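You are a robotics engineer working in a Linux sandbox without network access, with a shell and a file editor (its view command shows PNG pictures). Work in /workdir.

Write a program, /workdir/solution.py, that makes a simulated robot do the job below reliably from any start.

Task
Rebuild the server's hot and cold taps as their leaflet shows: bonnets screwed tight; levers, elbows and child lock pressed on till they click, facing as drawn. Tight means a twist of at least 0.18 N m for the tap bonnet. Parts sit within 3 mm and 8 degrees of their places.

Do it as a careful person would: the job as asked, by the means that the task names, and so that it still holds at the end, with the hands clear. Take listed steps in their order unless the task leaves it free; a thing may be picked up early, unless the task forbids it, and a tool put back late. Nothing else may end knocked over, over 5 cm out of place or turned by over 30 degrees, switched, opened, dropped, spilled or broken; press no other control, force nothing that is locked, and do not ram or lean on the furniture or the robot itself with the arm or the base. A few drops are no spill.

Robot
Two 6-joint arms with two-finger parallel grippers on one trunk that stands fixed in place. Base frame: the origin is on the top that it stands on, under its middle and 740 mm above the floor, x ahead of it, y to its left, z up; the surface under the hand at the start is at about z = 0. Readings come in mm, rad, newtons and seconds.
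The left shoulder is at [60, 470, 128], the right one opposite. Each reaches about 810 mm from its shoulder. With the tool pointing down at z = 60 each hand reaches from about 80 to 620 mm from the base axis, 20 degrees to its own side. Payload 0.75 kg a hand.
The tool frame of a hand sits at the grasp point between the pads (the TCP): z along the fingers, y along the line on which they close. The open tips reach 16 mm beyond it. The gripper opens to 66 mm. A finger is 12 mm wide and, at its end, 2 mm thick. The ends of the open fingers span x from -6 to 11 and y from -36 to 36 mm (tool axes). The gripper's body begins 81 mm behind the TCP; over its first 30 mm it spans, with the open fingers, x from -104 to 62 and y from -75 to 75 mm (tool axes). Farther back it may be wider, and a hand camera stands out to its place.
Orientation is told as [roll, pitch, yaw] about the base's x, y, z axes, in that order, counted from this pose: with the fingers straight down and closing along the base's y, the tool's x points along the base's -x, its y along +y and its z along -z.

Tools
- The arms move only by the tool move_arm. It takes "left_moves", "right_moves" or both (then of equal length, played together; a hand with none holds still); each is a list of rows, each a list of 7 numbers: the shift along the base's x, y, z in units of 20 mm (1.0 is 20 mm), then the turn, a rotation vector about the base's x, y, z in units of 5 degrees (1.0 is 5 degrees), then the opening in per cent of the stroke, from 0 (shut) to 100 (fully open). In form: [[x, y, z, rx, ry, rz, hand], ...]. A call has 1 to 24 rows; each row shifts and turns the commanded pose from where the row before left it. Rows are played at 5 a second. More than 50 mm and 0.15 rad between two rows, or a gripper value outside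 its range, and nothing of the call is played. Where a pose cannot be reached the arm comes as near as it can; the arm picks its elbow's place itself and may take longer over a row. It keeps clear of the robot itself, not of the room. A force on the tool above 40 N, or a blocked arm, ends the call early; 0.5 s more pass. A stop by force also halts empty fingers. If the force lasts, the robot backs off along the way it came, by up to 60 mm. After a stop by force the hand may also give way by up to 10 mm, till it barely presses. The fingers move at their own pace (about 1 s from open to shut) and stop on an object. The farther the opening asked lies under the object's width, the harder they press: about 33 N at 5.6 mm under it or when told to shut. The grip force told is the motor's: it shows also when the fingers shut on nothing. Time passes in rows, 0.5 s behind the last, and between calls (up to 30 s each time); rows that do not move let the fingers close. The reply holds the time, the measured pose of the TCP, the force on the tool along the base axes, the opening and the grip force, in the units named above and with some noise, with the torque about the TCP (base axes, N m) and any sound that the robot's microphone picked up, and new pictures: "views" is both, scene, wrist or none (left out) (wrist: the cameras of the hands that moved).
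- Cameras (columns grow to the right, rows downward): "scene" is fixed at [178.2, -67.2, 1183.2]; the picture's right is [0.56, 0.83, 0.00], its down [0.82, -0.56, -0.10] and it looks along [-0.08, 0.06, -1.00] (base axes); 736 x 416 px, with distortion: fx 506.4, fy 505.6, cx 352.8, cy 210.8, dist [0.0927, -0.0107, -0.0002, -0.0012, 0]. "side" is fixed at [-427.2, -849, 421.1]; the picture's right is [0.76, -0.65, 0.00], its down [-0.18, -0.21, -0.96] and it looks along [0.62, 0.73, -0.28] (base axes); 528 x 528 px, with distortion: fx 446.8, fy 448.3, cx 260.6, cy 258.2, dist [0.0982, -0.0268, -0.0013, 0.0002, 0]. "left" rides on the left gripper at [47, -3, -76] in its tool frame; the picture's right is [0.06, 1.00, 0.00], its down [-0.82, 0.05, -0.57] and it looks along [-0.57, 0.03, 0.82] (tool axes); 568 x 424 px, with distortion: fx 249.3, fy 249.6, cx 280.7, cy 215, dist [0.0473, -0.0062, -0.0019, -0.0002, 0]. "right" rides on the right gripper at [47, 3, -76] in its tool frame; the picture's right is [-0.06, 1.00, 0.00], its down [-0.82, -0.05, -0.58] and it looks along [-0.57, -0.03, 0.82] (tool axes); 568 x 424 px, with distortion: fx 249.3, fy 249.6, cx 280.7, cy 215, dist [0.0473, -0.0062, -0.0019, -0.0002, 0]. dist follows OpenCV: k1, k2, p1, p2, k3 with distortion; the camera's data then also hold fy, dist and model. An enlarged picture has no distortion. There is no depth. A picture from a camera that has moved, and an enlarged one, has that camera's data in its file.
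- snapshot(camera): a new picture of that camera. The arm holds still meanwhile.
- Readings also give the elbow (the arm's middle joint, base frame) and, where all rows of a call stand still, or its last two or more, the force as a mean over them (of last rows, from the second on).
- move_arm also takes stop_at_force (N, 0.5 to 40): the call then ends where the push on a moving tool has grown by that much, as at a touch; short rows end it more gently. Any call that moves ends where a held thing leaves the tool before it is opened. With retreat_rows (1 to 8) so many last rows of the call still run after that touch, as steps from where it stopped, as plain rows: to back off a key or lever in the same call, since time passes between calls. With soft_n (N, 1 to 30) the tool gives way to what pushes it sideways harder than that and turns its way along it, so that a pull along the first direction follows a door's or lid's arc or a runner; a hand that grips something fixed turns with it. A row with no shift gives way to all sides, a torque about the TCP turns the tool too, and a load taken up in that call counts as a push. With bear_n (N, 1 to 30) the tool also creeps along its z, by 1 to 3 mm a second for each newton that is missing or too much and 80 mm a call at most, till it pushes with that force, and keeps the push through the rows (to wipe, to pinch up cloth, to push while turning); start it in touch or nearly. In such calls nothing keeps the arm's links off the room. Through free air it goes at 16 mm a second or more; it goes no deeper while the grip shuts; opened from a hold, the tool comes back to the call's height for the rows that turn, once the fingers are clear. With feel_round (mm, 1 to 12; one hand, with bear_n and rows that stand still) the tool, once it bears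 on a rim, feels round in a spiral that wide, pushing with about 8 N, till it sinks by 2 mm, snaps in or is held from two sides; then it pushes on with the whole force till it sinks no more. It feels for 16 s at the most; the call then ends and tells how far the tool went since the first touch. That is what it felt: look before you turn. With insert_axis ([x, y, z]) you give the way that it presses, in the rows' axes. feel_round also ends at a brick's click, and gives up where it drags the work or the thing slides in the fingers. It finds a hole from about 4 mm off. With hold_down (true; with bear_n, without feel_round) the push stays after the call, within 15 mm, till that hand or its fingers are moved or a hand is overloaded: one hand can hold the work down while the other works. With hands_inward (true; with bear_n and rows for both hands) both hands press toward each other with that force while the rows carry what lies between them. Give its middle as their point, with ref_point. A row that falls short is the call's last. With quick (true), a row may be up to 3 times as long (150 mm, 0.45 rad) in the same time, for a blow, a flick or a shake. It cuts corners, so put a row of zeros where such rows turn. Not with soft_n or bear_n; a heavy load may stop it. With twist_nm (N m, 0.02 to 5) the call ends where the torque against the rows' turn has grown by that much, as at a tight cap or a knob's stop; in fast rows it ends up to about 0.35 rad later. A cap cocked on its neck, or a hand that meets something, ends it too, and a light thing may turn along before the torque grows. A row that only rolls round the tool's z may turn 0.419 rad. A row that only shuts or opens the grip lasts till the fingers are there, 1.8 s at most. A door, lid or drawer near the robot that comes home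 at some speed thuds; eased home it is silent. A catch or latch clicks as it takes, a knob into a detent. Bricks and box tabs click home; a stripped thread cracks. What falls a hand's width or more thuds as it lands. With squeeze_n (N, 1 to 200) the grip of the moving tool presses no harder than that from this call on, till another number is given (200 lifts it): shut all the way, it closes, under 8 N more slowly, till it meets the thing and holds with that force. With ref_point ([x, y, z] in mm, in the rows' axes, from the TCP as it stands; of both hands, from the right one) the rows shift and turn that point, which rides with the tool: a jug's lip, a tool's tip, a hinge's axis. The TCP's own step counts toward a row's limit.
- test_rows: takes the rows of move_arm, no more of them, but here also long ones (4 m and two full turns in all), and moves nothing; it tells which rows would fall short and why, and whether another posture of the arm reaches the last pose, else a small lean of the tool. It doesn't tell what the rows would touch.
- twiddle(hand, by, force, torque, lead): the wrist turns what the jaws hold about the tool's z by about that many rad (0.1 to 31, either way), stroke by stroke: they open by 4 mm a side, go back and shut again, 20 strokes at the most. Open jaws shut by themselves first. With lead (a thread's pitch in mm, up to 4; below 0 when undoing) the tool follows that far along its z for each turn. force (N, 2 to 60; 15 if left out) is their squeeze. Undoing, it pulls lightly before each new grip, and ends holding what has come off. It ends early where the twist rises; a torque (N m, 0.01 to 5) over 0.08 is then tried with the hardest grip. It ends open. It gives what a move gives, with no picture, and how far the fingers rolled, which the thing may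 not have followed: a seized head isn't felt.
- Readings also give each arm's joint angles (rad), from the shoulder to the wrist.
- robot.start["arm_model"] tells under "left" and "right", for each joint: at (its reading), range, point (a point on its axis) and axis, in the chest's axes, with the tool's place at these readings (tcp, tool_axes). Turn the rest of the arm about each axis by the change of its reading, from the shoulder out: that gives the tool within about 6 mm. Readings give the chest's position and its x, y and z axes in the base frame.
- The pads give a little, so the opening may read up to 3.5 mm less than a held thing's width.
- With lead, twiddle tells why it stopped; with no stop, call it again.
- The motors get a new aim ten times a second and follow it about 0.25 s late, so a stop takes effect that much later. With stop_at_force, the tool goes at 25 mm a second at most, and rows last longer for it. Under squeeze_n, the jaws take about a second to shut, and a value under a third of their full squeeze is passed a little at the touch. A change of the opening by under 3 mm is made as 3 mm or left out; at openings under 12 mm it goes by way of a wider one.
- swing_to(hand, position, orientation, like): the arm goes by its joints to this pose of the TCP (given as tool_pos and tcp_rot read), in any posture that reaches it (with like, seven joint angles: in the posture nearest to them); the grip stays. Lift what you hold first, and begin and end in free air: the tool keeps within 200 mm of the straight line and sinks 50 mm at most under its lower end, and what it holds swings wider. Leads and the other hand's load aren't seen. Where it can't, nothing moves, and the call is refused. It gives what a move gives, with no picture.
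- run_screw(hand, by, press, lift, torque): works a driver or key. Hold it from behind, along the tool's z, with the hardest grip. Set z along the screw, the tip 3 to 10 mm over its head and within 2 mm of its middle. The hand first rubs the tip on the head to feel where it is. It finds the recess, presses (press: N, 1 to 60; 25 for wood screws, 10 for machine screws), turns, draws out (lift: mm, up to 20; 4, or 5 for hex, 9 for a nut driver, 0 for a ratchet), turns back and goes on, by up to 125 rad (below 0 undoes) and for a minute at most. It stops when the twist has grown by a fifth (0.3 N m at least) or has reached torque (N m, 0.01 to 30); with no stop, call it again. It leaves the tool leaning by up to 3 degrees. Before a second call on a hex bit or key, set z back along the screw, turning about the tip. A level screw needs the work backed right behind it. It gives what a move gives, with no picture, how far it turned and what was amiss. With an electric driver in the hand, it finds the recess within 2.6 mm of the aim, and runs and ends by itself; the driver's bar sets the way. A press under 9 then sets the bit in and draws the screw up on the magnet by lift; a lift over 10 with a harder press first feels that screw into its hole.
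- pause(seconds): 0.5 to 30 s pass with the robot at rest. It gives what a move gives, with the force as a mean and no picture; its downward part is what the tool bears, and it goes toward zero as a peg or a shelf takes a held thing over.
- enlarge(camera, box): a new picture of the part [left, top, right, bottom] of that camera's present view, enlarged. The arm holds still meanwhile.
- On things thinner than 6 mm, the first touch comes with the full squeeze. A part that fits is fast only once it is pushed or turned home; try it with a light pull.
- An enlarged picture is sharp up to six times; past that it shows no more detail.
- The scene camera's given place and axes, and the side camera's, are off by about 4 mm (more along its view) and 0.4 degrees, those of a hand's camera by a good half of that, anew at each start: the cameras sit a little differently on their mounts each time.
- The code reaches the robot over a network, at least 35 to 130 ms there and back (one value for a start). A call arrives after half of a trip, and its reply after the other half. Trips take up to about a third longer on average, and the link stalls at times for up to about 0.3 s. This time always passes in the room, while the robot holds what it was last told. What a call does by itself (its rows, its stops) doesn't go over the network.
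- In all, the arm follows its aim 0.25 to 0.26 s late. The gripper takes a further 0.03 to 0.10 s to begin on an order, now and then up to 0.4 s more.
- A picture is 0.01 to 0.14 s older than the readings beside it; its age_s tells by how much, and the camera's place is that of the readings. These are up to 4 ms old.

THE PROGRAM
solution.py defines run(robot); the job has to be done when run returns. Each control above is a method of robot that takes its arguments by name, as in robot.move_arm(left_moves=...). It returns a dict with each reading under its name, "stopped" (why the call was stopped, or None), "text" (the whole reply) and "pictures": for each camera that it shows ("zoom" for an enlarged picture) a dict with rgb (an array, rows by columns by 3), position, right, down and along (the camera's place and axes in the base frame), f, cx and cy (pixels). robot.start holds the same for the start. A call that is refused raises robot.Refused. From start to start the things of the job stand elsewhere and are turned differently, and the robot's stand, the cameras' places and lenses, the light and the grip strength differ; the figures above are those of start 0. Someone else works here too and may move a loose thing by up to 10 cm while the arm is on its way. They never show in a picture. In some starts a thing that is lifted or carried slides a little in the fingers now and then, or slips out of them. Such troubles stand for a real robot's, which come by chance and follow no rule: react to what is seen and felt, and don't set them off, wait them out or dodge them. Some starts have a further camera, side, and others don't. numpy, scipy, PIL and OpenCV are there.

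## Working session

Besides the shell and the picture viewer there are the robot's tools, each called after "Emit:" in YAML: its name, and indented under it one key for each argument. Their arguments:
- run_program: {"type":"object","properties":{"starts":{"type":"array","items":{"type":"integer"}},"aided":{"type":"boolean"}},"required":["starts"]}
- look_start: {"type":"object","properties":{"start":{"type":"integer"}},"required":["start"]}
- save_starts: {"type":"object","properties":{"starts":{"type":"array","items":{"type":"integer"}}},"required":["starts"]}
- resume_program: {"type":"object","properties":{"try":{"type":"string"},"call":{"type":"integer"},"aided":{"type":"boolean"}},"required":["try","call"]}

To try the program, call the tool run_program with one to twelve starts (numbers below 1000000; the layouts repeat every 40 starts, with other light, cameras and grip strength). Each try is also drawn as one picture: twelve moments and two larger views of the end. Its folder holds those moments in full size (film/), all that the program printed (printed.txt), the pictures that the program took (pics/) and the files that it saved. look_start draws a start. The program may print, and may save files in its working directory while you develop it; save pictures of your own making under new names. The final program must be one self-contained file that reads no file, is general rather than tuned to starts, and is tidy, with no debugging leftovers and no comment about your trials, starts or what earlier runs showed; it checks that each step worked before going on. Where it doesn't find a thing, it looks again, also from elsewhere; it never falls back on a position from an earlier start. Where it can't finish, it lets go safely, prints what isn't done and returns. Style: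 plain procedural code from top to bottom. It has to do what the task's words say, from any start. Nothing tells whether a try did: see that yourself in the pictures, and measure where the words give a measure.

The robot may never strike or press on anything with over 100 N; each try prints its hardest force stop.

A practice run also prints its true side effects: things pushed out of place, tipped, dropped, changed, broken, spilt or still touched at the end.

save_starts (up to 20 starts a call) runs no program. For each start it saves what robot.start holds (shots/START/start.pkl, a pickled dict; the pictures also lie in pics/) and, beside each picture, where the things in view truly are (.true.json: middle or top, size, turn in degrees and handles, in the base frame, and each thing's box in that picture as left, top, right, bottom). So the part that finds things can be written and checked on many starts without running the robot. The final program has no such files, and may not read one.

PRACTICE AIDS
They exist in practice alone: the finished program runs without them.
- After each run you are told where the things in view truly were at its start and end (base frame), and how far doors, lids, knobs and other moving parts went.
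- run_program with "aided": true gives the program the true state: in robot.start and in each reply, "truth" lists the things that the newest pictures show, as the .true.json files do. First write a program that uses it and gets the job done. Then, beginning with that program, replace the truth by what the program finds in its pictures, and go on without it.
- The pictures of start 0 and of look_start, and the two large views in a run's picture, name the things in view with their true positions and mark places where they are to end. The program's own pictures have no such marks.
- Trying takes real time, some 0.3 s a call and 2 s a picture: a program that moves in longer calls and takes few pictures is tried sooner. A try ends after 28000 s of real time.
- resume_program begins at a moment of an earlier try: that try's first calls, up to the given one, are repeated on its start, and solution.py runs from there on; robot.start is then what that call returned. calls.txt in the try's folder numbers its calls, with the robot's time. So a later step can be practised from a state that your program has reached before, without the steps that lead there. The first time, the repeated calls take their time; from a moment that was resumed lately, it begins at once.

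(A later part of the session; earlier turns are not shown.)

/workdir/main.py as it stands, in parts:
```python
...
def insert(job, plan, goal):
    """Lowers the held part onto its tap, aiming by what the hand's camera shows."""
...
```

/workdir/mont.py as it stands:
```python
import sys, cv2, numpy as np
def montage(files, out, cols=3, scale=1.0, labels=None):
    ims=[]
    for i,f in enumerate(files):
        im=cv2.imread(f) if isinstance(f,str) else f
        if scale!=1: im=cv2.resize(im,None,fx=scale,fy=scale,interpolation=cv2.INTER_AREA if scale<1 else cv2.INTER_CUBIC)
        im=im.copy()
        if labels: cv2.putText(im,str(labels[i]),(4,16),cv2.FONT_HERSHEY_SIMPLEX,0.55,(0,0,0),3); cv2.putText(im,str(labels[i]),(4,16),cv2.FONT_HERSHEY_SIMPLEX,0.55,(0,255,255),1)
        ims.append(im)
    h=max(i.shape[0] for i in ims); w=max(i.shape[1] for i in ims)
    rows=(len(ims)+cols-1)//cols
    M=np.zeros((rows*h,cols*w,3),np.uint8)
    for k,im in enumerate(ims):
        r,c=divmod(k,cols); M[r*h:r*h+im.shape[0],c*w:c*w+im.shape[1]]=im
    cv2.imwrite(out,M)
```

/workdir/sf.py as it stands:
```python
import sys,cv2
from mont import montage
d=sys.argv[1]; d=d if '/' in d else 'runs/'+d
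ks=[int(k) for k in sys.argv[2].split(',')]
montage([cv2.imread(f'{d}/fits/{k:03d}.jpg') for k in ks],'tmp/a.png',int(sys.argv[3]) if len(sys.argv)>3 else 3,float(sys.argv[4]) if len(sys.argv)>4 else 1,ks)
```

```bash
cd /workdir && cat src/g_finding.py src/f_calibration.py; cat devrun.py
```

```text
# ----------------------------------------------------------------------------------- finding

RESTING, PERCHED = (4, 4, 0.8, 0.6, 0.6, 4), (4, 4, 3, 8, 8, 8)


def thing(name, pose, quality=1.0, doubt=3.0):
    """side: the tap that it is on; doubt: the margin that the arms keep; near: seen from close by;
    spread: how far a new fit may move it."""
    return Record(kind=name, pose=pose, quality=quality, doubt=doubt, side=None, near=False,
                  spread=RESTING)


def place_of(part):
    return apply(part.pose, middle_of(SHAPES[part.kind]))


def loose(job, name):
    return [part for part in job.things if part.kind == name and part.side is None]


def forget(job, gone):
    job.things = [part for part in job.things if not any(part is other for other in gone)]


def fitted_pieces(job, without=None):
    return [piece for part in job.things if part.side is not None and part is not without
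            for piece in placed(SHAPES[part.kind], part.pose)]


def block_pieces(job):
    return [piece for block in loose(job, "block") for piece in placed(SHAPES["block"], block.pose)]


def floor_at(job, point):
    """The height of the top, plate or block under a point."""
    slabs = placed(UNIT[1:2], job.unit) + [p for p in block_pieces(job) if p.form == "box"]
    return max([0.0] + [2 * slab.half[2] for slab in slabs
                        if distance_to(slab, np.r_[point[:2], slab.half[2]]) < 0])


def resting(name, rest):
    """A part's pose at rest on the origin, with its middle straight above that."""
    turn = pose_of(Rotation.from_euler("XYZ", rest, degrees=True).as_matrix(), 0)
    middle = apply(turn, middle_of(SHAPES[name]))
    return frame((-middle[0], -middle[1], -heights_of(SHAPES[name], turn)[0])) @ turn


def coloured(view, name):
    """Which pixels have a part's colour."""
    light, a, b = np.moveaxis(view.lab, 2, 0)
    values = light, np.hypot(a, b), np.degrees(np.arctan2(b, a)) % 360
    return np.all([(v >= low) & (v <= high) for v, (low, high) in zip(values, KINDS[name].colour)], 0)


def colour_share(view, name, pose, screens=()):
    """How much of a part has its colour, as far as it is in sight."""
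    points = apply(pose, inner_points(SHAPES[name]))
    points = points[in_sight(view, points) & ~hidden_by(screens, points, view.pose[:3, 3])]
    x, y = np.round(pixels(view, points)).astype(int).T
    return float(coloured(view, name)[y, x].mean()) if len(points) else 0.0


def mask_points(view, points, margin):
    """Ignores the convex hull of some points, widened by a margin in mm."""
    points = points[apply(inv(view.pose), points)[:, 2] > 40]
    if len(points):
        mask_out(view, points, margin * scale_at(view, points.mean(0)))


def mask_robot(job, view):
    for piece in robot_body(job):
        mask_points(view, hull_points(piece), 10)
    for arm in job.arms:
        pose, elbow, wrist = arm_links(arm, arm.q)
        joints = [arm.shoulder, elbow, wrist, apply(pose, (0, 0, -100)), pose[:3, 3]]
        links = list(zip(joints, joints[1:], (70, 50, 55, 60)))
        for a, b, radius in links[:1 if norm(view.pose[:3, 3] - pose[:3, 3]) < 100 else 4]:
            mask_points(view, np.linspace(a, b, 8), radius)


def mask_known(job, view):
    """Ignores the robot, the leaflet and what stands on the unit's plate."""
    mask_robot(job, view)
    pieces = solid(placed(UNIT[:1] + UNIT[2:], job.unit)) + fitted_pieces(job)
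    for piece in pieces + [placed(SHAPES["leaflet"], b.pose)[0] for b in loose(job, "leaflet")]:
        mask_points(view, hull_points(piece), 1.5)


def within_reach(job, points):
    away = np.min([norm((points - arm.shoulder)[..., :2], axis=-1) for arm in job.arms], 0)
    return (away < 660) & (points[..., 0] > -140) & (np.abs(points[..., 1]) < 580)


def footprint(name):
    return norm(np.ptp(inner_points(SHAPES[name])[:, :2], axis=0))


def likely_pixels(job, view, name):
    """Pixels over the top where there are edges of a part's colour, the likeliest first."""
    scale = scale_at(view, on_plane(view, np.array(view.size) / 2, 0))
    shrink = max(1, round(scale / 1.8))
    edges = np.maximum(edge_responses(view, shrink), 0).max(0)
    right, masked = (cv2.resize(x, edges.shape[::-1], interpolation=cv2.INTER_NEAREST)
                     for x in (coloured(view, name).astype(np.uint8), view.mask))
    size, near = footprint(name) * scale / shrink, np.ones((5, 5), np.uint8)
    signs = edges * cv2.dilate(right, near) * (cv2.dilate(masked, near) == 0)
    signs = cv2.GaussianBlur(signs, (0, 0), 0.3 * size)
    around = cv2.dilate(signs, np.ones((int(0.6 * size) * 2 + 1,) * 2, np.uint8))
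    y, x = np.nonzero((signs >= around) & (signs > 0.012))
    peaks = shrink * np.c_[x, y][np.argsort(-signs[y, x])]
    return [peak for peak in peaks if within_reach(job, on_plane(view, peak, 10))][:10]


def coils_near(view, point):
    """The pixel and the heading of a lying spring, told by the stripes of its coils, or None."""
    x, y = np.meshgrid(*[np.arange(-24, 24, 0.5)] * 2)
    u = pixels(view, point + np.stack([x, y, 0 * x], -1)).astype(np.float32)
    light = cv2.remap(view.rgb, u, None, cv2.INTER_LINEAR, None, cv2.BORDER_REPLICATE).mean(2)
    light -= cv2.GaussianBlur(light, (0, 0), 3)
    unrest = np.sqrt(cv2.GaussianBlur(light ** 2, (0, 0), 7)) + 8
    turns, stripes = np.radians(np.arange(0, 180, 4)), []
    for turn in turns:
        phase = (x * np.cos(turn) + y * np.sin(turn)) * 2 * np.pi / COIL_PITCH
        wave = cv2.GaussianBlur(np.dstack([light * np.cos(phase), light * np.sin(phase)]), (0, 0), 7)
        stripes.append(norm(wave, axis=2) * (np.hypot(x, y) < 14))
    k, i, j = np.unravel_index(np.argmax(stripes), np.shape(stripes))
    return (u[i, j], np.degrees(turns[k])) if stripes[k][i, j] > 0.36 * unrest[i, j] else None


def share_in_sight(view, part):
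    return in_sight(view, apply(part.pose, inner_points(SHAPES[part.kind]))).mean()


def identify(job, view, name, pixel, rest, floor=None):
    """A part that rests in a certain way near some pixel, or None."""
    shape, at_rest, place = SHAPES[name], resting(name, rest), on_plane(view, pixel, 11)
    turns = (0,) if KINDS[name].round and rest[1] == 0 else range(0, 360, 12)
    reach, coiled = 6 + 0.45 * footprint(name), name == "spring" and rest == LYING
    if coiled:
        coils = coils_near(view, place)
        if coils is None:
            return None
        pixel, turns, reach = coils[0], coils[1:], 3
    middle = apply(at_rest, middle_of(shape))[2]
    floor = floor or floor_at(job, on_plane(view, pixel, middle + 4))
    foot = on_plane(view, pixel, floor + middle)[:2]
    poses = [frame((*foot, floor), (0, 0, turn)) @ at_rest for turn in turns]
    grain = max(0.8, 1.2 / scale_at(view, place)) * (1 + (len(poses) > 1))
    screens = [p for p in block_pieces(job) if name != "ring" and distance_to(p, place) < 50]
    found = locate(view, shape, poses, reach, grain, (4, 4, 0.7, 1, 1, 2 if coiled else 7), screens)
    part = thing(name, found.pose, found.quality + 0.15 * coiled)
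    if rest not in KINDS[name].rests[:KINDS[name].usual]:
        part.quality *= 0.87
    if part.quality > 0.5 and share_in_sight(view, part) > 0.6 and (
            colour_share(view, name, part.pose, screens) > (0.25 if name == "spring" else 0.45)):
        return part
    return None


def identify_ring(job, view, pixel):
    """A ring lies on a block's pedestal, or else lower. Notes that block."""
    ring = identify(job, view, "ring", pixel, UPRIGHT, PEDESTAL[2])
    if ring:
        centre = ring.pose[:3, 3]
        poses = [frame(centre, (0, 0, turn)) @ frame(-PEDESTAL) for turn in range(0, 360, 5)]
        found = locate(view, SHAPES["block"], poses, 3, 2.0, (3, 3, 0.5, 0.3, 0.3, 3),
                       placed(SHAPES["ring"], ring.pose))
        if found.quality > 0.45 and found.count > 120:
            note(job, thing("block", found.pose, found.quality * min(found.count / 250, 1), 0.5))
        if any(norm(apply(block.pose, PEDESTAL) - centre) < 12 for block in loose(job, "block")):
            return ring
    ring = identify(job, view, "ring", pixel, UPRIGHT)
    return ring and thing("ring", ring.pose, 0.8 * ring.quality)


def note(job, part):
    """Adds a find, unless something that fits better is known to lie there."""
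    def same_place(other):
        gap = norm((place_of(other) - place_of(part))[:2])
        if other.kind == part.kind:
            return gap < (0.7 * footprint(part.kind) if part.kind in KINDS else 60)
        return gap < 10 and other.kind in KINDS and part.kind in KINDS

    rivals = [other for other in job.things if other.side is None and same_place(other)]
    if all(part.quality > other.quality for other in rivals):
        forget(job, rivals)
        job.things.append(part)


def wanted(job, name):
    """The taps that still lack a part of some kind."""
    served = [part.side for part in job.things if part.kind == name]
    return [side for side in KINDS[name].sides if side not in served]


def scan(job, view):
    """Notes the loose parts in a picture. A kind that was dropped may lie in any way."""
    mask_known(job, view)
    finds = [identify_ring(job, view, pixel) for pixel in likely_pixels(job, view, "ring")]
    for name, spec in KINDS.items():
        if name != "ring" and wanted(job, name):
            rests = spec.rests if name in job.dropped else spec.rests[:spec.usual]
            finds += [identify(job, view, name, pixel, rest)
                      for pixel in likely_pixels(job, view, name) for rest in rests]
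    for part in sorted(filter(None, finds), key=lambda part: -part.quality):
        if share_in_sight(view, part) > 0.5:
            if any(norm(place_of(part) - place) < 12 for place in job.found_empty):
                part.quality = 0.5
            part.near = norm(place_of(part) - view.pose[:3, 3]) < 280
            part.quality += 0.2 * part.near
            note(job, part)
            for piece in placed(SHAPES[part.kind], part.pose):
                mask_points(view, hull_points(piece), 2)

# ------------------------------------------------------------------------------- calibration

def measure_mount(arm, view):
    """Sets the camera's place on the hand by where it sees the finger tips."""
    view.pose, view.mask = arm.given_mount, np.zeros_like(view.mask)
    shape = [drawn(points) for points in finger_points(FINGER_EDGE, arm.width)]
    tips = frame((0, 0, 16))
    _, shift = best_shift(view, shape, np.eye(4), view.f / 10, view.f / 249, 1.0)
    found = fit(view, shape, np.eye(4), tips, (5, 5, 5, 0.2, 0.2, 0.2),
                swung(view, np.eye(4), tips[:3, 3], shift), step=0.7)
    if found.quality > 0.6:
        arm.mount = inv(found.pose) @ arm.given_mount
    return found.quality > 0.6


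def unit_corners(job):
    return apply(job.unit, [(x, y, z) for x in (-40, 96) for y in (-120, 120) for z in (0, 80)])


def pointing(arm, target, lean, roll, in_tool):
    """The tool leaning away from the shoulder, with a target at some place in its frame."""
    outward = heading(target - arm.shoulder)
    pose = frame(target, (0, 0, outward)) @ frame(degrees=(0, -lean, 0))
    return pose @ frame(degrees=(0, 0, roll)) @ pose_of(FINGERS_DOWN, 0) @ frame(-np.array(in_tool))


def sight_unit(job, arm, first):
    """Where the hand's camera sees the tap unit, with the weights of that measurement."""
    view = hand_view(job, arm, None if first else unit_corners(job))
    about = job.unit @ UNIT_MIDDLE
    trials = []
    for roll in (-6, -3, 0, 3, 6) if first else (0,):
        pose = about @ frame(degrees=(0, 0, roll)) @ inv(UNIT_MIDDLE)
        score, shift = best_shift(view, UNIT, pose, 70 if first else 30, 2, 3.0)
        trials.append((score, swung(view, pose, about[:3, 3], shift)))
    start = max(trials, key=lambda trial: trial[0])[1]
    found = fit(view, UNIT, start, start @ UNIT_MIDDLE, (20, 20, 20, 5, 5, 5), step=1.5)
    if found.quality < 0.5 or found.count < 200:
        return None
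    floor = np.diag(np.r_[[0.4] * 3, np.radians([0.1] * 3)] ** 2)
    return Record(arm=arm, reading=arm.q - arm.offsets,
                  seen=inv(arm.pose) @ found.pose @ UNIT_MIDDLE,
                  weights=inv(np.linalg.cholesky(4 * found.covariance + floor)))


def adjust(job, sightings, rough):
    """Finds the joint offsets and the unit's pose that explain all sightings best."""
    def unpack(x):
        return x[:12].reshape(2, 6), rough @ motion(np.r_[x[12:14], 0, 0, 0, x[14]])

    def misfit(x):
        offsets, pose = unpack(x)
        errors = [x / np.r_[np.radians([1.2, 1.2, 1.2, 3, 3, 3] * 2), 8, 8, 0.01]]
        for s in sightings:
            tool = tool_pose(s.arm, s.reading + offsets[HANDS.index(s.arm.hand)])
            errors.append(s.weights @ six_of(inv(pose @ UNIT_MIDDLE) @ tool @ s.seen))
        return np.concatenate(errors)

    solved = least_squares(misfit, np.zeros(15), loss="soft_l1", f_scale=2.0, x_scale="jac")
    offsets, job.unit = unpack(solved.x)
    for arm, found in zip(job.arms, offsets):
        arm.offsets = found
    take_readings(job, job.reply)
    return solved.fun[15:].reshape(-1, 6)


def calibrate(job):
    """Each arm looks at the tap unit from several sides."""
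    rough, sightings = job.unit, []
    for arm in job.arms:
        take_turn(job, arm)
        count = 0
        for lean, roll, distance in [(20, 0, 135), (5, 40, 120), (35, 0, 110), (5, -40, 120),
                                     (25, 25, 160), (25, -25, 160), (10, 0, 180)]:
            middle = (job.unit @ UNIT_MIDDLE)[:3, 3]
            q = joints_for(arm, np.array([pointing(arm, middle, lean + more, roll, (15, 0, distance))
                                          for more in range(0, 40, 5)]))
            q = q[in_range(arm, q) & (q[:, 2] > 0.55) & (clearance(job, arm, q, STROKE) > 20)]
            if count == 4 or not len(q) or not travel(job, arm, q[0], STROKE):
                continue
            sighting = sight_unit(job, arm, count == 0)
            if sighting:
                sightings.append(sighting)
                adjust(job, sightings, rough)
                count += 1
        if count < 2:
            return False
    return True

"""dev only: runs main.run with event logging"""
import sys; sys.path.insert(0,'/workdir')
import harness as H, numpy as np, pickle, os, traceback, time, shutil, importlib.util
from harness import P
NAMES={'cup':'valve cup','stem':'valve stem','spring':'valve spring','ring':'sealing ring','bonnet':'tap bonnet','elbow':'inlet elbow','red lever':'red tap lever','blue lever':'blue tap lever','lock':'child lock button'}
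LOOKS=25
def r1(v): return np.round(np.asarray(v,float),1).tolist()
def r0(v): return np.round(np.asarray(v,float)).astype(int).tolist()
def instrument(M,d='.',save=True):
    os.makedirs(d+'/fits',exist_ok=True); S=H.STATE; last={}
    def wrap(name,after=None,before=None):
        f=getattr(M,name,None)
        if f is None: return
        def g(*a,**k):
            b=before(*a,**k) if before else None
            r=f(*a,**k)
            if after:
                try: after(r,b,*a,**k)
                except Exception as e: P('logerr',name,repr(e))
            return r
        setattr(M,name,g)
    def pic(view,shape,pose,screens=()):
        S['k']+=1
        if save: H.cv2.imwrite(d+'/fits/%03d.jpg'%S['k'],H.draw(M,view,shape,pose,screens,step=2),[H.cv2.IMWRITE_JPEG_QUALITY,85])
        return 'pic%d'%S['k']
    def TT(kind,near):
        t=H.truth(NAMES[kind],near)[:1]
        return 'TRUE %s z%s yaw%d tilt%d'%(r0(t[0]['centre'][:2]),r0(t[0]['foot_top_z']),t[0]['yaw'],t[0]['tilt']) if t else ''
    def desc(p): return '%s%s q%.2f%s%s'%(p.kind,r0(M.place_of(p)),p.quality,'' if p.pose[2,2]>.95 else ' up%.1f'%p.pose[2,2],'n' if p.near else '')
    wrap('hand_view',lambda r,b,*a,**k:last.update(view=r))
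    wrap('locate',lambda r,b,*a,**k:last.update(loc=r))
    wrap('fit',lambda r,b,*a,**k:last.update(fit=r,q=max(last.get('q',0),r.quality)))
    wrap('colour_share',lambda r,b,*a,**k:last.update(col=r))
    wrap('calibrate',lambda r,b,job:P('CALIB',r,r1(job.unit[:3,3]),[r1(np.degrees(a.offsets)) for a in job.arms]))
    wrap('search',lambda r,b,job,names,*a:P('SEARCHED',names if len(names)==1 else 'all','missing',M.missing(job,names),[desc(p) for p in job.things if p.side is None and (p.quality<.7 if len(names)>1 else p.kind in names)]))
    wrap('look_closer',lambda r,b,job,part,arm=None:P(' closer',desc(part),'->',[desc(p) for p in M.loose(job,part.kind)],pic(last['view'],M.SHAPES[part.kind],min(M.loose(job,part.kind)+[part],key=lambda p:M.norm(M.place_of(p)-M.place_of(part))+20*(p is part)).pose)))
    wrap('move_part',lambda r,b,job,plan:r or P('MOVE FAILED'),lambda job,plan:P('==',desc(plan.part),'side',plan.target.side,plan.arm.hand,'cost %.1f %.1f'%(plan.cost,plan.way.cost),'sort',r0(plan.way.sort),'q',r1(M.joints_for(plan.arm,plan.part.pose@plan.way.grip))))
    wrap('look_at_part',lambda r,b,job,arm,part,*a:P('  look',r,'q%.2f col%.2f'%(last['loc'].quality,last.get('col',0)),'d',r1(M.place_of(part)-b),pic(last['view'],M.SHAPES[part.kind],last['loc'].pose)),lambda job,arm,part,*a:M.place_of(part))
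    wrap('close_on',lambda r,b,job,plan:P('  grip w%.1f f%.1f'%(plan.arm.width,job.reply[plan.arm.hand+'_gripper_force']),'miss',r1(M.miss(plan.arm,plan.start))))
    def lih(r,b,job,plan,*a):
        arm=plan.arm; A=M.frame(M.PINCH); dd=M.six_of(M.inv(A)@plan.held@M.inv(b)@A); pose=arm.pose@plan.held
        P('  held' if r else '  NOT HELD','q%.2f w%.1f'%(last['q'],arm.width),'d',r1(dd[:3]),r0(np.degrees(dd[3:])),pic(last['view'],M.held_shape(arm,plan),pose),'' if r else TT(plan.part.kind,pose[:3,3]))
    wrap('look_in_hand',lih,lambda job,plan,*a:(last.update(q=0),plan.held)[1])
    wrap('unit_shift',lambda r,b,job,view,point,*a:last.update(us='us q%.2f %s'%(last['fit'].quality,r1(M.apply(r,point)-point))))
    wrap('stir_down',lambda r,b,job,arm,start,goal,*a:P('  lowered',r,last.get('us'),'from',b[0],'to',r1(M.apply(arm.pose,M.PINCH)-M.apply(goal,M.PINCH)),'dF',r0(np.array(job.reply[arm.hand+'_ft_force'])-b[1]),'w%.1f'%arm.width,'lean',int(M.angle_between(goal[:3,2],[0,0,-1]))),lambda job,arm,start,*a:(r1(M.apply(arm.pose,M.PINCH)-M.apply(start,M.PINCH)),np.array(job.reply[arm.hand+'_ft_force'])))
    def ins(r,b,job,arm,part,side,*a):
        o=M.inv(M.seat_of(job,part.kind,side))@part.pose
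        P('  INSPECT',part.kind,side,r,'q%.2f col%.2f'%(part.quality,last.get('col',0)),r1(o[:3,3]),'tilt%d turn%d'%(M.angle_between(o[:3,2],[0,0,1]),M.heading(o[:3,0])),last.get('us'),pic(last['view'],M.SHAPES[part.kind],part.pose,M.placed(M.UNIT,job.unit)),TT(part.kind,part.pose[:3,3]))
    wrap('inspect',ins)
    wrap('come_down_on',lambda r,b,job,arm,part,h,roll,*a:P('  down on',part.kind,arm.hand,'h%.1f roll%d'%(h,roll),r is not None,last.get('us')))
    def tw(r,b,job,arm,point,first,lastr,*a):
        if abs(first-lastr)>6 or r>.012: P('   twist %d..%d lag %.3f w%.1f'%(first,lastr,r,arm.width),job.reply[arm.hand+'_torque'],r1(M.apply(arm.pose,M.PINCH)-point))
    wrap('twist',tw)
    def pl(r,b,job,arm,*a,**k):
        if last.get('pressing'): P('    play',r,'tipz %.1f'%M.apply(arm.pose,M.TIP)[2],job.reply[arm.hand+'_ft_force']) if len(a[0])==11 else None
    wrap('play',pl)
    wrap('press',lambda r,b,job,part:(last.update(pressing=0),P('  PRESSED',part.kind,r)),lambda *a:last.update(pressing=1))
    wrap('screw_down',lambda r,b,job,part:P('  SCREWED',r))
    wrap('put_back',None,lambda job,plan:P('PUT BACK',plan.part.kind))
    wrap('put_down',lambda r,b,job,plan,goal:P('  put down',r0(goal[:3,3]),TT(plan.part.kind,goal[:3,3])))
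    def guard(job,arm,point,distance):
        last['far']=last.get('far',0)+(distance==150)
        if last['far']>LOOKS: raise RuntimeError('dev: search too long')
    wrap('go_look',None,guard)
    wrap('hook_out',lambda r,b,*a:P('HOOKED',r))
    wrap('settle',lambda r,b,job,arm,goal,*a:r or P('  settle failed',r1(M.miss(arm,goal))))
    def ck(job,name):
        rb=job.robot; job.robot=None; pickle.dump((job,S['n']),open(d+'/ck_%s.pkl'%name.replace(' ',''),'wb')); job.robot=rb; P('STEP',name,'cpu %d'%time.process_time())
    wrap('install',lambda r,b,job,name:r or P('INSTALL FAILED',name),ck)
def load_main(path):
    spec=importlib.util.spec_from_file_location('M',path); M=importlib.util.module_from_spec(spec); spec.loader.exec_module(M); return M
def finish(M,job,name):
    todo=list(M.KINDS); todo=todo[todo.index(name):]
    while todo and M.install(job,todo[0]): todo.pop(0)
    for arm in job.arms: M.park(job,arm)
    print('left',todo)
def run(robot,resume=None):
    shutil.copy('/workdir/main.py','main_used.py'); M=load_main('main_used.py')
    robot=H.Proxy(robot); instrument(M)
    try:
        if resume:
            job,n=pickle.load(open('/workdir/runs/%s/ck_%s.pkl'%(resume[0],resume[1].replace(' ','')),'rb')); job.robot=robot; [setattr(t,'spread',getattr(t,'spread',M.RESTING)) for t in job.things]; H.STATE['n']=n; finish(M,job,resume[1])
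        else: M.run(robot)
    except Exception:
        e=traceback.format_exc(); P('DEV ABORT' if 'dev: ' in e[-60:] else e); print(e[-40:] if 'dev: ' in e[-60:] else e[-400:])
    P('END cpu %d'%time.process_time())
```

```bash
cd /workdir && cat src/c_vision.py; cat harness.py; cat lo.sh an.py ed.py
```

```text
# ---------------------------------------------------------------------------------- pictures

def camera_pose(picture):
    u, _, v = np.linalg.svd(np.array([picture["right"], picture["down"], picture["along"]]).T)
    return pose_of(u @ v, picture["position"])


def shrunk(picture, f):
    """A picture with no longer a focal length than f: its edges are crisper, its grain is less."""
    share = min(f / picture["f"], 1.0)
    rgb = cv2.resize(picture["rgb"], None, fx=share, fy=share, interpolation=cv2.INTER_AREA)
    centre = {key: (picture[key] + 0.5) * share - 0.5 for key in ("cx", "cy")}
    return {**picture, **centre, "rgb": rgb, "f": picture["f"] * share}


def make_view(picture, pose=None):
    """An undistorted picture in Lab colours, with its camera and a mask of what to ignore."""
    rgb, f = picture["rgb"], picture["f"]
    centre = np.array([picture["cx"], picture["cy"]])
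    mask = np.zeros(rgb.shape[:2], np.uint8)
    if "dist" in picture:
        given = np.array([[f, 0, centre[0]], [0, picture.get("fy", f), centre[1]], [0, 0, 1]])
        square = np.array([[f, 0, centre[0]], [0, f, centre[1]], [0, 0, 1]])
        x, y = cv2.initUndistortRectifyMap(given, np.array(picture["dist"], float), None, square,
                                           rgb.shape[1::-1], cv2.CV_32FC1)
        rgb = cv2.remap(rgb, x, y, cv2.INTER_LINEAR, None, cv2.BORDER_REPLICATE)
        mask = cv2.remap(mask, x, y, cv2.INTER_NEAREST, None, cv2.BORDER_CONSTANT, 1)
    smooth = cv2.GaussianBlur(rgb.astype(np.float32) / 255, (0, 0), 0.8)
    return Record(rgb=rgb, lab=cv2.cvtColor(smooth, cv2.COLOR_RGB2Lab), f=f, centre=centre,
                  pose=camera_pose(picture) if pose is None else pose, size=rgb.shape[1::-1],
                  mask=mask, responses={})


def pixels(view, points):
    p = apply(inv(view.pose), points)
    return p[..., :2] / np.maximum(p[..., 2:], 1.0) * view.f + view.centre


def on_plane(view, pixel, height):
    """Where the ray through a pixel meets a level plane."""
    ray = view.pose[:3, :3] @ np.r_[(np.asarray(pixel) - view.centre) / view.f, 1]
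    return view.pose[:3, 3] + ray * (height - view.pose[2, 3]) / min(ray[2], -1e-3)


def in_sight(view, points):
    u = pixels(view, points)
    seen = (u > 3).all(1) & (u < np.array(view.size) - 4).all(1)
    seen[seen] = view.mask[u[seen, 1].astype(int), u[seen, 0].astype(int)] == 0
    return seen


def mask_out(view, points, margin):
    """Ignores the convex hull of some points, widened by a margin in pixels."""
    hull = cv2.convexHull(np.clip(pixels(view, points), -9000, 9000).astype(np.int32))
    cv2.fillConvexPoly(view.mask, hull, 1)
    cv2.polylines(view.mask, [hull], True, 1, 2 * int(np.ceil(margin)) + 1)


def outline(view, shape, pose, step, screens=()):
    """The visible edge points of a shape and their directions, in the shape's frame."""
    eye = apply(inv(pose), view.pose[:3, 3])
    points, directions = (np.vstack(x) for x in zip(*(edges_of(p, eye, step) for p in shape)))
    seen = in_sight(view, apply(pose, points))
    seen[seen] = ~hidden_by(shape + placed(screens, inv(pose)), points[seen], eye)
    return points[seen], directions[seen]


def pixel_normals(view, pose, points, directions):
    u = pixels(view, apply(pose, points))
    t = unit(pixels(view, apply(pose, points + 0.05 * directions)) - u)
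    return u, np.c_[-t[:, 1], t[:, 0]]


def nearest_edges(view, u, normals, width):
    """For each pixel the offset along its normal to the likeliest edge, and a weight."""
    pitch = max(0.5, width / 5)
    offsets = np.arange(-16, 17) * pitch
    image = view.lab if pitch < 1.3 else cv2.GaussianBlur(view.lab, (0, 0), 0.6 * pitch)
    profile = 0
    for aside in (-1.5, 0, 1.5):
        start = u + aside * np.c_[normals[:, 1], -normals[:, 0]]
        at = (start[:, None] + offsets[:, None] * normals[:, None]).astype(np.float32)
        profile += cv2.remap(image, at, None, cv2.INTER_LINEAR, None, cv2.BORDER_REPLICATE) / 3
    slope = norm(profile[:, 2:] - profile[:, :-2], axis=2) / (2 * min(pitch, 1.3))
    before, here, after, offsets = slope[:, :-2], slope[:, 1:-1], slope[:, 2:], offsets[2:-2]
    score = (here >= before) * (here >= after) * np.minimum(here, 12)
    score = score * np.exp(-0.5 * (offsets / (1.5 * width)) ** 2)
    best = np.arange(len(u)), score.argmax(1)
    a, b, c = before[best], here[best], after[best]
    fine = np.clip(0.5 * (a - c) / np.minimum(a - 2 * b + c, -1e-6), -0.5, 0.5)
    return offsets[best[1]] + pitch * fine, (score[best] > 0) * b ** 2 / (b ** 2 + 1.5 ** 2)


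def fit(view, shape, pose, about, spread, start=None, widths=(6, 4, 2.5, 1.5, 1, 1), step=1.0,
        screens=()):
    """Moves a shape from its expected pose till its outline lies on the picture's edges.

    The spread (3 x mm, 3 x degrees) tells how well that pose is known, along and round the axes
    of the frame `about`. The quality is the share of the outline that found an edge.
    """
    local = inv(about) @ pose
    shape = placed(shape, local)
    now = about if start is None else start @ inv(local)
    prior = np.diag(np.r_[spread[:3], np.radians(spread[3:])] ** -2.0)
    for i, width in enumerate(widths):
        if i % 2 == 0 or i == len(widths) - 1:
            points, directions = outline(view, shape, now, step, screens)
        if len(points) < 8:
            return Record(pose=pose, quality=0.0, count=0, covariance=inv(prior))
        u, normals = pixel_normals(view, now, points, directions)
        offset, weight = nearest_edges(view, u, normals, width)
        seen_from = inv(view.pose) @ now
        p = apply(seen_from, points)
        pull = np.c_[normals, -np.sum(normals * p[:, :2], 1) / p[:, 2]] * view.f / p[:, 2:]
        pull = pull @ seen_from[:3, :3]
        jacobian = np.c_[pull, np.cross(points, pull)]
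        so_far, x = six_of(inv(about) @ now), np.zeros(6)
        for scale in (width, width, width / 2, width / 2, width / 2):
            w = weight / (1 + ((offset - jacobian @ x) / scale) ** 2) ** 2 / (2 * width ** 2)
            information = jacobian.T @ (jacobian * w[:, None]) + prior
            x = np.linalg.solve(information, jacobian.T @ (w * offset) - prior @ so_far)
        now = now @ motion(x)
    quality = float(np.mean(weight * np.exp(-0.5 * (offset - jacobian @ x) ** 2)))
    return Record(pose=now @ local, quality=quality, count=len(points),
                  covariance=inv(information))


def edge_responses(view, shrink):
    """How much each pixel of the shrunk picture looks like an edge, for eight directions."""
    if shrink not in view.responses:
        image = cv2.resize(view.lab, None, fx=1 / shrink, fy=1 / shrink,
                           interpolation=cv2.INTER_AREA)
        gx, gy = cv2.Sobel(image, -1, 1, 0) / 8, cv2.Sobel(image, -1, 0, 1) / 8
        xx, xy, yy = (gx * gx).sum(2), (gx * gy).sum(2), (gy * gy).sum(2)
        layers = []
        for a in np.arange(8) * np.pi / 8:
            c, s = float(np.cos(a)), float(np.sin(a))
            energy = np.maximum(c * c * xx + 2 * c * s * xy + s * s * yy, 0)
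            r = (energy / (xx + yy + 1e-6)) ** 4 * energy / (energy + 9)
            layers.append(cv2.GaussianBlur(r, (0, 0), 0.9) - 0.7 * cv2.GaussianBlur(r, (0, 0), 5))
        view.responses[shrink] = np.array(layers)
    return view.responses[shrink]


def best_shift(view, shape, pose, reach, shrink, step, screens=()):
    """Slides an outline over the picture by up to `reach` pixels: best score and its shift."""
    points, directions = outline(view, shape, pose, step, screens)
    if len(points) < 8:
        return 0.0, np.zeros(2)
    u, normals = pixel_normals(view, pose, points, directions)
    n = int(reach / shrink) + 1
    padded = np.pad(edge_responses(view, shrink), ((0, 0), (n, n + 1), (n, n + 1)))
    layer = np.round(np.arctan2(normals[:, 1], normals[:, 0]) / np.pi * 8).astype(int) % 8
    corner = np.round((u + 0.5) / shrink - 0.5).astype(int)
    score = sum(padded[k, y:y + 2 * n + 1, x:x + 2 * n + 1] for k, (x, y) in zip(layer, corner))
    y, x = np.unravel_index(score.argmax(), score.shape)
    return float(score.max()) / (len(points) + 10), shrink * np.array([x - n, y - n], float)


def swung(view, pose, point, shift):
    """A pose turned about the camera so that a point of it moves by some pixels."""
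    eye = view.pose[:3, 3]
    ray = view.pose[:3, :3] @ np.r_[(pixels(view, point) + shift - view.centre) / view.f, 1]
    turn = np.degrees(np.cross(unit(point - eye), unit(ray)))
    return frame(eye, turn) @ frame(-eye) @ pose


def slid(view, pose, point, shift):
    """A pose shifted level so that a point of it moves by some pixels."""
    return frame(on_plane(view, pixels(view, point) + shift, point[2]) - point) @ pose



def scale_at(view, point):
    """Pixels to the mm."""
    return view.f / max(apply(inv(view.pose), point)[2], 30.0)


def locate(view, shape, poses, reach, grain, spread, screens=(), keep=2):
    """The best fit of a shape within some reach of any of some poses; grain is the search's step."""
    centre, trials = middle_of(shape), []
    for pose in poses:
        middle = apply(pose, centre)
        scale = scale_at(view, middle)
        shrink = int(np.clip(round(grain * scale), 1, 6))
        score, shift = best_shift(view, shape, pose, reach * scale, shrink, 1.5 * grain, screens)
        trials.append((score, slid(view, pose, middle, shift), shrink))
    trials.sort(key=lambda trial: -trial[0])
    fits = [fit(view, shape, pose, frame(apply(pose, centre)), spread, None,
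                np.maximum(shrink * np.array([2, 1.5, 1, 0.6, 0, 0]), 1), grain, screens)
            for _, pose, shrink in trials[:keep]]
    return max(fits, key=lambda found: found.quality)
"""dev only: logging proxy + monkeypatches"""
import sys,os,pickle,time,traceback,json
os.environ.setdefault('OMP_NUM_THREADS','1'); os.environ.setdefault('OPENBLAS_NUM_THREADS','1')
import numpy as np, cv2
cv2.setNumThreads(1)
np.set_printoptions(precision=2,suppress=True,linewidth=220)
OUT=None; STATE=dict(n=0,k=0,t=0,truth=None,dir='.')
def P(*a):
    print('%6.1f #%d'%(STATE['t'],STATE['n']),*a,file=OUT,flush=True)
def extra(r): return [l for l in r['text'].split('\n') if l and not l.startswith(('stops so far','left_','right_','chest','time','left joints','right joints'))]
def strip(r):
    e=dict(r); e['pictures']={c:{k:v for k,v in p.items() if k!='rgb'} for c,p in r.get('pictures',{}).items()}; return e
class Proxy:
    def __init__(s,robot):
        global OUT
        s._r=robot; s.start=robot.start; s.Refused=robot.Refused; OUT=open('out.txt','w'); s._f=open('calls.pkl','wb')
        STATE['truth']=robot.start.get('truth'); pickle.dump(('start',{},robot.start),s._f)
    def __getattr__(s,name):
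        def call(**kw):
            STATE['n']+=1
            try: r=getattr(s._r,name)(**kw)
            except s.Refused as e:
                P('REFUSED',name,e); pickle.dump((name,kw,str(e)),s._f); s._f.flush(); STATE['n']-=0; raise
            e=strip(r)
            for c,p in r.get('pictures',{}).items(): e['pictures'][c]['png']=cv2.imencode('.png',p['rgb'],[cv2.IMWRITE_PNG_COMPRESSION,1])[1].tobytes()
            pickle.dump((name,kw,e),s._f); s._f.flush()
            STATE['t']=r.get('time',STATE['t'])
            if r.get('truth'): STATE['truth']=r['truth']
            if name not in('enlarge','snapshot'):
                x=extra(r)
                if x or r.get('stopped'): P('  <%s>'%name,{k:v for k,v in kw.items() if 'moves' not in k and k not in('like','position','orientation')},' | '.join(x).replace('; the commanded pose is now the measured one',' [cmd=meas]').replace('(the readings are from after the stop)',''))
            return r
        return call
def read_calls(d):
    f=open(d+'/calls.pkl','rb')
    while True:
        try: yield pickle.load(f)
        except EOFError: return
def unpng(r):
    for p in r.get('pictures',{}).values():
        if 'png' in p: p['rgb']=cv2.imdecode(np.frombuffer(p['png'],np.uint8),1)
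    return r
class Diverged(BaseException): pass
class Replay:
    class Refused(Exception): pass
    def __init__(s,d,out=sys.stdout):
        global OUT
        OUT=out; s._it=read_calls(d); s.start=next(s._it)[2]; STATE['truth']=s.start.get('truth')
    def __getattr__(s,name):
        def call(**kw):
            STATE['n']+=1
            try: n,k,r=next(s._it)
            except StopIteration: raise Diverged('end')
            if n!=name: raise Diverged(f"call {STATE['n']}: {name} vs logged {n}")
            if isinstance(r,str): raise s.Refused(r)
            STATE['t']=r.get('time',STATE['t'])
            if r.get('truth'): STATE['truth']=r['truth']
            return unpng(r)
        return call
def draw(M,view,shape,pose,screens=(),col=(0,255,0),im=None,step=1.5):
    if im is None:
        im=np.ascontiguousarray(view.rgb[:,:,::-1]); m=cv2.morphologyEx(view.mask,cv2.MORPH_GRADIENT,np.ones((2,2),np.uint8)); im[m>0]=(255,120,0)
    pts,_=M.outline(view,shape,pose,step,screens)
    for x,y in M.pixels(view,M.apply(pose,pts)): cv2.circle(im,(int(x*8),int(y*8)),6,col,-1,cv2.LINE_AA,3)
    return im
def instrument(M,save=True):
    fit=M.fit; os.makedirs(STATE['dir']+'/fits',exist_ok=True)
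    def fit2(view,shape,pose,about,spread,*a,**k):
        f=fit(view,shape,pose,about,spread,*a,**k)
        name=next((n for n,s in M.SHAPES.items() if len(s)==len(shape) and s[0].half is shape[0].__dict__.get('half')),'unit' if shape is M.UNIT else 'other')
        if STATE.get('quiet'): return f
        d=M.six_of(np.linalg.inv(about)@f.pose@np.linalg.inv(pose)@about); STATE['k']+=1
        P('  fit%d'%STATE['k'],name,'q%.2f'%f.quality,'n',f.count,'d',d[:3].round(1),np.degrees(d[3:]).round(1),'at',f.pose[:3,3].round(1))
        if save: cv2.imwrite(STATE['dir']+'/fits/%03d.jpg'%STATE['k'],draw(M,view,shape,f.pose,k.get('screens',())),[cv2.IMWRITE_JPEG_QUALITY,88])
        return f
    M.fit=fit2
def truth(name,near=None):
    t=[t for t in STATE['truth'] or [] if name in t['name']]
    if near is not None: t.sort(key=lambda t:np.linalg.norm(np.array(t['centre'])-near))
    return t
#!/bin/bash
# compact log view: lo.sh RUN [from] [to]
sed -e 's/^ *//' -e 's/, /,/g' -e 's/\.0\([],]\)/\1/g' -e 's/<move_arm> {} //' runs/$1/out.txt | awk -v a=${2:-0} -v b=${3:-99999} '{n=substr($2,2)+0; if(n>=a&&n<=b){$1="";print}}' | cut -c2-${W:-190}
"""dev: anomalies of a batch"""
import sys,glob,re
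for d in sorted(glob.glob('runs/%s*'%sys.argv[1]),key=lambda d:int(d.split('start')[1])):
    L=open(d+'/out.txt').read().split('\n'); out=[]; step=''; n={}
    for l in L:
        l=re.sub(r'\.0([\],])',r'\1',l.strip().replace(', ',',')); t=l.split(None,1)[-1] if l else ''
        t=re.sub(' +',' ',t).replace('<move_arm> {} ','')
        m=re.search(r'STEP (.*) cpu',t)
        if m: step=m.group(1)
        bad=re.search(r'FAILED|NOT HELD|False|stopped|PUT BACK|thud|crack|REFUSED|failed|reach|Error|ABORT|HOOK|logerr|missing \[\'',t) and 'play' not in t
        m=re.search(r'INSPECT (.*?) -?1 True q(\S+).* tilt(\d+) turn(-?\d+)',t)
        if m and (int(m.group(3))>7 or float(m.group(2))<.55 or (abs(int(m.group(4)))>3 and re.search('lever|elbow',m.group(1)))): bad=1
        m=re.search(r'held q(\S+) w\S+ d \[(.*?)\] \[(.*?)\]',t)
        if m and (float(m.group(1))<.5 or max(abs(float(x)) for x in m.group(2).split(','))>2.5 or max(abs(float(x)) for x in m.group(3).split(','))>4): bad=1
        if 'SEARCHED [' in t: bad=1
        if 'snap' in t: bad=0
        if bad:
            k=(step,re.sub(r'[-\d.]+','',t)[:25]); n[k]=n.get(k,0)+1
            if n[k]<=2: out.append('  '+step[:6]+' '+re.sub(r'us q\S+ \S+ ','',t).replace('out of reach,approached as far as the arm can','OOR')[:int(sys.argv[2]) if len(sys.argv)>2 else 140])
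    print(d[5:],L[-2].strip()); print('\n'.join(out))
"""dev: exact-once replacement helper"""
def rep(path,old,new):
    p='/workdir/'+(path if '/' in path or path.endswith('.py') else 'src/%s.py'%[f[:-3] for f in __import__('os').listdir('/workdir/src') if f.startswith(path+'_')][0]); s=open(p).read()
    assert s.count(old)==1,(path,s.count(old),old[:60]); open(p,'w').write(s.replace(old,new))
```

```bash
cd /workdir && ./lo.sh 035_start3 | tail -75 | cut -c1-220
```

```text
#795 look True q0.84 col0.58 d [-0.9,0.4,-0.1] pic158
#797 look False q0.88 col0.17 d [0,0,0] pic159
#798 MOVE FAILED
#800 closer lock[467,-211,7] q1.04 -> ['lock[468,-212,7] q1.03n'] pic160
#800 == lock[468,-212,7] q1.03n side 1 right cost 1.7 1.1 sort [0,-22,0] q [0.6,0.4,1.8,-0,0.5,0.1]
#802 look True q0.83 col0.62 d [-0.8,0.6,-0.2] pic161
#804 look False q0.84 col0.06 d [0,0,0] pic162
#805 MOVE FAILED
#807 closer lock[467,-211,7] q1.03 -> ['lock[468,-212,7] q1.05n'] pic163
#807 == lock[468,-212,7] q1.05n side 1 right cost 1.7 1.1 sort [0,-22,0] q [0.6,0.4,1.8,-0,0.5,0.1]
#809 look True q0.84 col0.60 d [-0.6,0.3,0] pic164
#811 look False q0.88 col0.07 d [0,0,0] pic165
#812 MOVE FAILED
#814 closer lock[468,-212,7] q1.05 -> ['lock[468,-212,7] q1.03n'] pic166
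#814 == lock[468,-212,7] q1.03n side 1 right cost 1.7 1.1 sort [0,-22,0] q [0.6,0.4,1.8,-0,0.5,0.1]
#816 look True q0.84 col0.61 d [-0.4,0.5,0.3] pic167
#818 look False q0.87 col0.13 d [0,0,0] pic168
#819 MOVE FAILED
#821 closer lock[468,-211,7] q1.03 -> ['lock[468,-212,7] q1.04n'] pic169
#821 == lock[468,-212,7] q1.04n side 1 right cost 1.7 1.1 sort [0,-22,0] q [0.6,0.4,1.8,-0,0.5,0.1]
#823 look True q0.83 col0.62 d [-0.7,0.4,-0.1] pic170
#825 look False q0.86 col0.11 d [0,0,0] pic171
#826 MOVE FAILED
#828 closer lock[467,-211,6] q1.04 -> ['lock[468,-212,7] q1.02n'] pic172
#828 == lock[468,-212,7] q1.02n side 1 right cost 1.7 1.1 sort [0,-22,0] q [0.6,0.4,1.8,-0,0.5,0.1]
#830 look True q0.84 col0.62 d [-0.6,0.1,0] pic173
#832 look False q0.87 col0.12 d [0,0,0] pic174
#833 MOVE FAILED
#835 closer lock[467,-212,7] q1.02 -> ['lock[468,-212,7] q1.02n'] pic175
#835 == lock[468,-212,7] q1.02n side 1 right cost 1.7 1.1 sort [0,-22,0] q [0.6,0.4,1.8,-0,0.5,0.1]
#837 look True q0.84 col0.56 d [-0.5,0.4,0] pic176
#839 look False q0.85 col0.06 d [0,0,0] pic177
#840 MOVE FAILED
#842 closer lock[467,-211,7] q1.02 -> ['lock[468,-212,6] q1.04n'] pic178
#842 == lock[468,-212,6] q1.04n side 1 right cost 1.7 1.1 sort [0,-22,0] q [0.6,0.4,1.8,-0,0.5,0.1]
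#844 look True q0.84 col0.61 d [-0.5,1,0.2] pic179
#846 look False q0.86 col0.09 d [0,0,0] pic180
#847 MOVE FAILED
#849 closer lock[468,-211,7] q1.04 -> ['lock[468,-212,7] q1.04n'] pic181
#849 == lock[468,-212,7] q1.04n side 1 right cost 1.7 1.1 sort [0,-22,0] q [0.6,0.4,1.8,-0,0.5,0.1]
#851 look True q0.84 col0.62 d [-1.1,0.1,-0] pic182
#853 look False q0.86 col0.09 d [0,0,0] pic183
#854 MOVE FAILED
#856 closer lock[467,-212,6] q1.04 -> ['lock[468,-212,7] q1.03n'] pic184
#856 == lock[468,-212,7] q1.03n side 1 right cost 1.7 1.1 sort [0,-22,0] q [0.6,0.4,1.8,-0,0.5,0.1]
#858 look True q0.84 col0.62 d [-0.5,0.6,0.2] pic185
#860 look False q0.86 col0.12 d [0,0,0] pic186
#861 MOVE FAILED
#863 closer lock[468,-211,7] q1.03 -> ['lock[468,-212,6] q1.02n'] pic187
#863 == lock[468,-212,6] q1.02n side 1 right cost 1.8 1.1 sort [0,-22,0] q [0.6,0.4,1.8,-0,0.5,0.1]
#865 look True q0.84 col0.60 d [-0.1,0.5,0.5] pic188
#867 look False q0.85 col0.07 d [0,0,0] pic189
#868 MOVE FAILED
#870 closer lock[468,-211,7] q1.02 -> ['lock[468,-212,7] q1.04n'] pic190
#870 == lock[468,-212,7] q1.04n side 1 right cost 1.7 1.1 sort [0,-22,0] q [0.6,0.4,1.8,-0,0.5,0.1]
#872 look True q0.84 col0.59 d [-1,0.5,0] pic191
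#874 look False q0.87 col0.11 d [0,0,0] pic192
#875 MOVE FAILED
#877 closer lock[467,-211,7] q1.04 -> ['lock[468,-212,7] q1.04n'] pic193
#877 == lock[468,-212,7] q1.04n side 1 right cost 1.7 1.1 sort [0,-22,0] q [0.6,0.4,1.8,-0,0.5,0.1]
#879 look True q0.84 col0.62 d [-0.6,0.6,0.1] pic194
#881 look False q0.86 col0.11 d [0,0,0] pic195
#882 MOVE FAILED
#884 closer lock[468,-211,7] q1.04 -> ['lock[468,-212,7] q1.03n'] pic196
#884 == lock[468,-212,7] q1.03n side 1 right cost 1.7 1.1 sort [0,-22,0] q [0.6,0.4,1.8,-0,0.5,0.1]
#886 look True q0.84 col0.61 d [-0.5,0.3,0.3] pic197
#888 look False q0.85 col0.05 d [0,0,0] pic198
#889 MOVE FAILED
#891 closer lock[468,-211,7] q1.03 -> ['lock[468,-212,6] q1.02n'] pic199
#891 == lock[468,-212,6] q1.02n side 1 right cost 1.7 1.1 sort [0,-22,0] q [0.6,0.4,1.8,-0,0.5,0.1]
#893 look True q0.84 col0.61 d [-0.6,0.6,0.1] pic200
#895 look False q0.86 col0.09 d [0,0,0] pic201
#896 MOVE FAILED
#896 INSTALL FAILED lock
#897 END cpu 286
```

```bash
cd /workdir && python sf.py 035_start3 160,161,162 3 0.8 && python - <<'E'
import sys; sys.path.insert(0,'/workdir')
import harness as H, numpy as np, cv2, glob
for run,ks in (('035_start3',(160,161,162)),):
    for k in ks:
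        im=cv2.imread(f'runs/{run}/fits/{k:03d}.jpg'); print(im.shape)
for run in ('035_start1','035_start2'):
    print(run)
E
grep -n "lock" runs/035_start1/out.txt | head -8 | cut -c1-200; grep -A6 "STEP lock" runs/035_start1/out.txt | cut -c1-200;  grep -A6 "STEP lock" runs/035_start2/out.txt | cut -c1-200
```

```text
(406, 548, 3)
(306, 413, 3)
(268, 362, 3)
035_start1
035_start2
2:  57.2 #42 SEARCHED all missing [] ['block[297, 209, 9] q0.64', 'block[310, -225, 9] q0.65']
251:1224.8 #741 STEP lock cpu 146
252:1228.7 #743  closer lock[189, -379, 7] q0.86 -> [] pic130
253:1232.8 #745   INSPECT lock 1 False q0.12 col0.02 [0.3, -0.7, 0.8] tilt0 turn0 us q0.77 [0.1, 0.5, -0.2] pic131 TRUE [192, -377] z[0, 14] yaw14 tilt0
254:1251.2 #765  closer lock[189, -379, 7] q0.50 -> [] pic132
255:1425.3 #831 SEARCHED ['lock'] missing [] ['lock[187, -377, 7] q0.70n']
256:1425.3 #831 == lock[187, -377, 7] q0.70n side 1 right cost 0.7 0.4 sort [0, 0, 0] q [0.6, -0.4, 2.7, -0.0, 0.8, 0.4]
259:1432.0 #836  closer lock[187, -377, 7] q0.70 -> [] pic134
1224.8 #741 STEP lock cpu 146
1228.7 #743  closer lock[189, -379, 7] q0.86 -> [] pic130
1232.8 #745   INSPECT lock 1 False q0.12 col0.02 [0.3, -0.7, 0.8] tilt0 turn0 us q0.77 [0.1, 0.5, -0.2] pic131 TRUE [192, -377] z[0, 14] yaw14 tilt0
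1251.2 #765  closer lock[189, -379, 7] q0.50 -> [] pic132
1425.3 #831 SEARCHED ['lock'] missing [] ['lock[187, -377, 7] q0.70n']
1425.3 #831 == lock[187, -377, 7] q0.70n side 1 right cost 0.7 0.4 sort [0, 0, 0] q [0.6, -0.4, 2.7, -0.0, 0.8, 0.4]
1429.2 #833   look False q0.89 col0.00 d [0.0, 0.0, 0.0] pic133
1201.8 #757 STEP lock cpu 151
1205.2 #759  closer lock[230, -342, 7] q0.81 -> ['lock[235, -344, 7] q1.00n'] pic131
1205.2 #759 == lock[235, -344, 7] q1.00n side 1 right cost 0.6 0.4 sort [0, -8, 0] q [0.6, -0.3, 2.6, -0.0, 0.6, 0.1]
1207.4 #761   look True q0.85 col0.57 d [-0.7, -0.4, 1.4] pic132
1209.6 #763   look False q0.91 col0.00 d [0.0, 0.0, 0.0] pic133
1210.7 #764 MOVE FAILED
1212.5 #766  closer lock[234, -345, 9] q1.00 -> ['lock[235, -344, 7] q0.99n'] pic134
```

View /workdir/tmp/a.png

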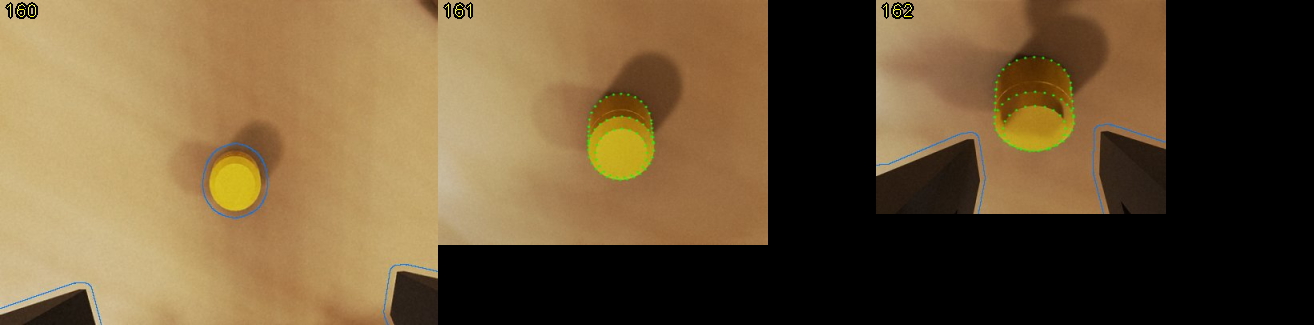

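```bash
cd /workdir && cat > t40.py <<'E'
import sys; sys.path.insert(0,'/workdir')
import harness as H, numpy as np, cv2
for run,ks in (('035_start3',(160,161,162)),('035_start1',(130,132,133,134)),('035_start2',(131,132,133))):
    for k in ks:
        im=cv2.imread(f'runs/{run}/fits/{k:03d}.jpg')[:,:,::-1]
        lab=cv2.cvtColor(cv2.GaussianBlur(im.astype(np.float32)/255,(0,0),.8),cv2.COLOR_RGB2Lab)
        C=np.hypot(lab[...,1],lab[...,2]); h=np.degrees(np.arctan2(lab[...,2],lab[...,1]))%360
        m=(C>45)&(h>60)&(h<105)
        print(run,k,m.sum(),'L',np.percentile(lab[...,0][m],[5,50,95]).round() if m.any() else '', 'C',np.percentile(C[m],[5,50,95]).round() if m.any() else '','h',np.percentile(h[m],[5,50,95]).round() if m.any() else '','bg',np.median(lab[...,0]).round(),np.median(C).round(),np.median(h).round())
E
python t40.py; python sf.py 035_start1 130,132,133 3 0.8
```

```text
035_start3 160 3852 L [51. 75. 76.] C [51. 72. 74.] h [77. 94. 95.] bg 66.0 34.0 83.0
035_start3 161 5308 L [38. 69. 72.] C [47. 67. 69.] h [ 68.  92. 100.] bg 53.0 32.0 70.0
035_start3 162 4693 L [36. 57. 67.] C [46. 57. 65.] h [68. 82. 98.] bg 47.0 29.0 67.0
035_start1 130 5938 L [51. 63. 80.] C [45. 56. 78.] h [63. 75. 98.] bg 65.0 41.0 68.0
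035_start1 132 4000 L [50. 75. 79.] C [45. 73. 77.] h [ 64.  86. 100.] bg 64.0 41.0 68.0
035_start1 133 8480 L [52. 64. 81.] C [45. 46. 78.] h [60. 67. 95.] bg 58.0 42.0 62.0
035_start1 134 5384 L [51. 62. 77.] C [45. 59. 76.] h [64. 81. 99.] bg 59.0 40.0 64.0
035_start2 131 3547 L [43. 69. 72.] C [49. 68. 70.] h [70. 90. 93.] bg 59.0 33.0 75.0
035_start2 132 4184 L [39. 65. 69.] C [47. 65. 68.] h [ 67.  89. 100.] bg 44.0 32.0 64.0
035_start2 133 6465 L [36. 54. 60.] C [47. 57. 61.] h [65. 79. 95.] bg 39.0 30.0 62.0
```

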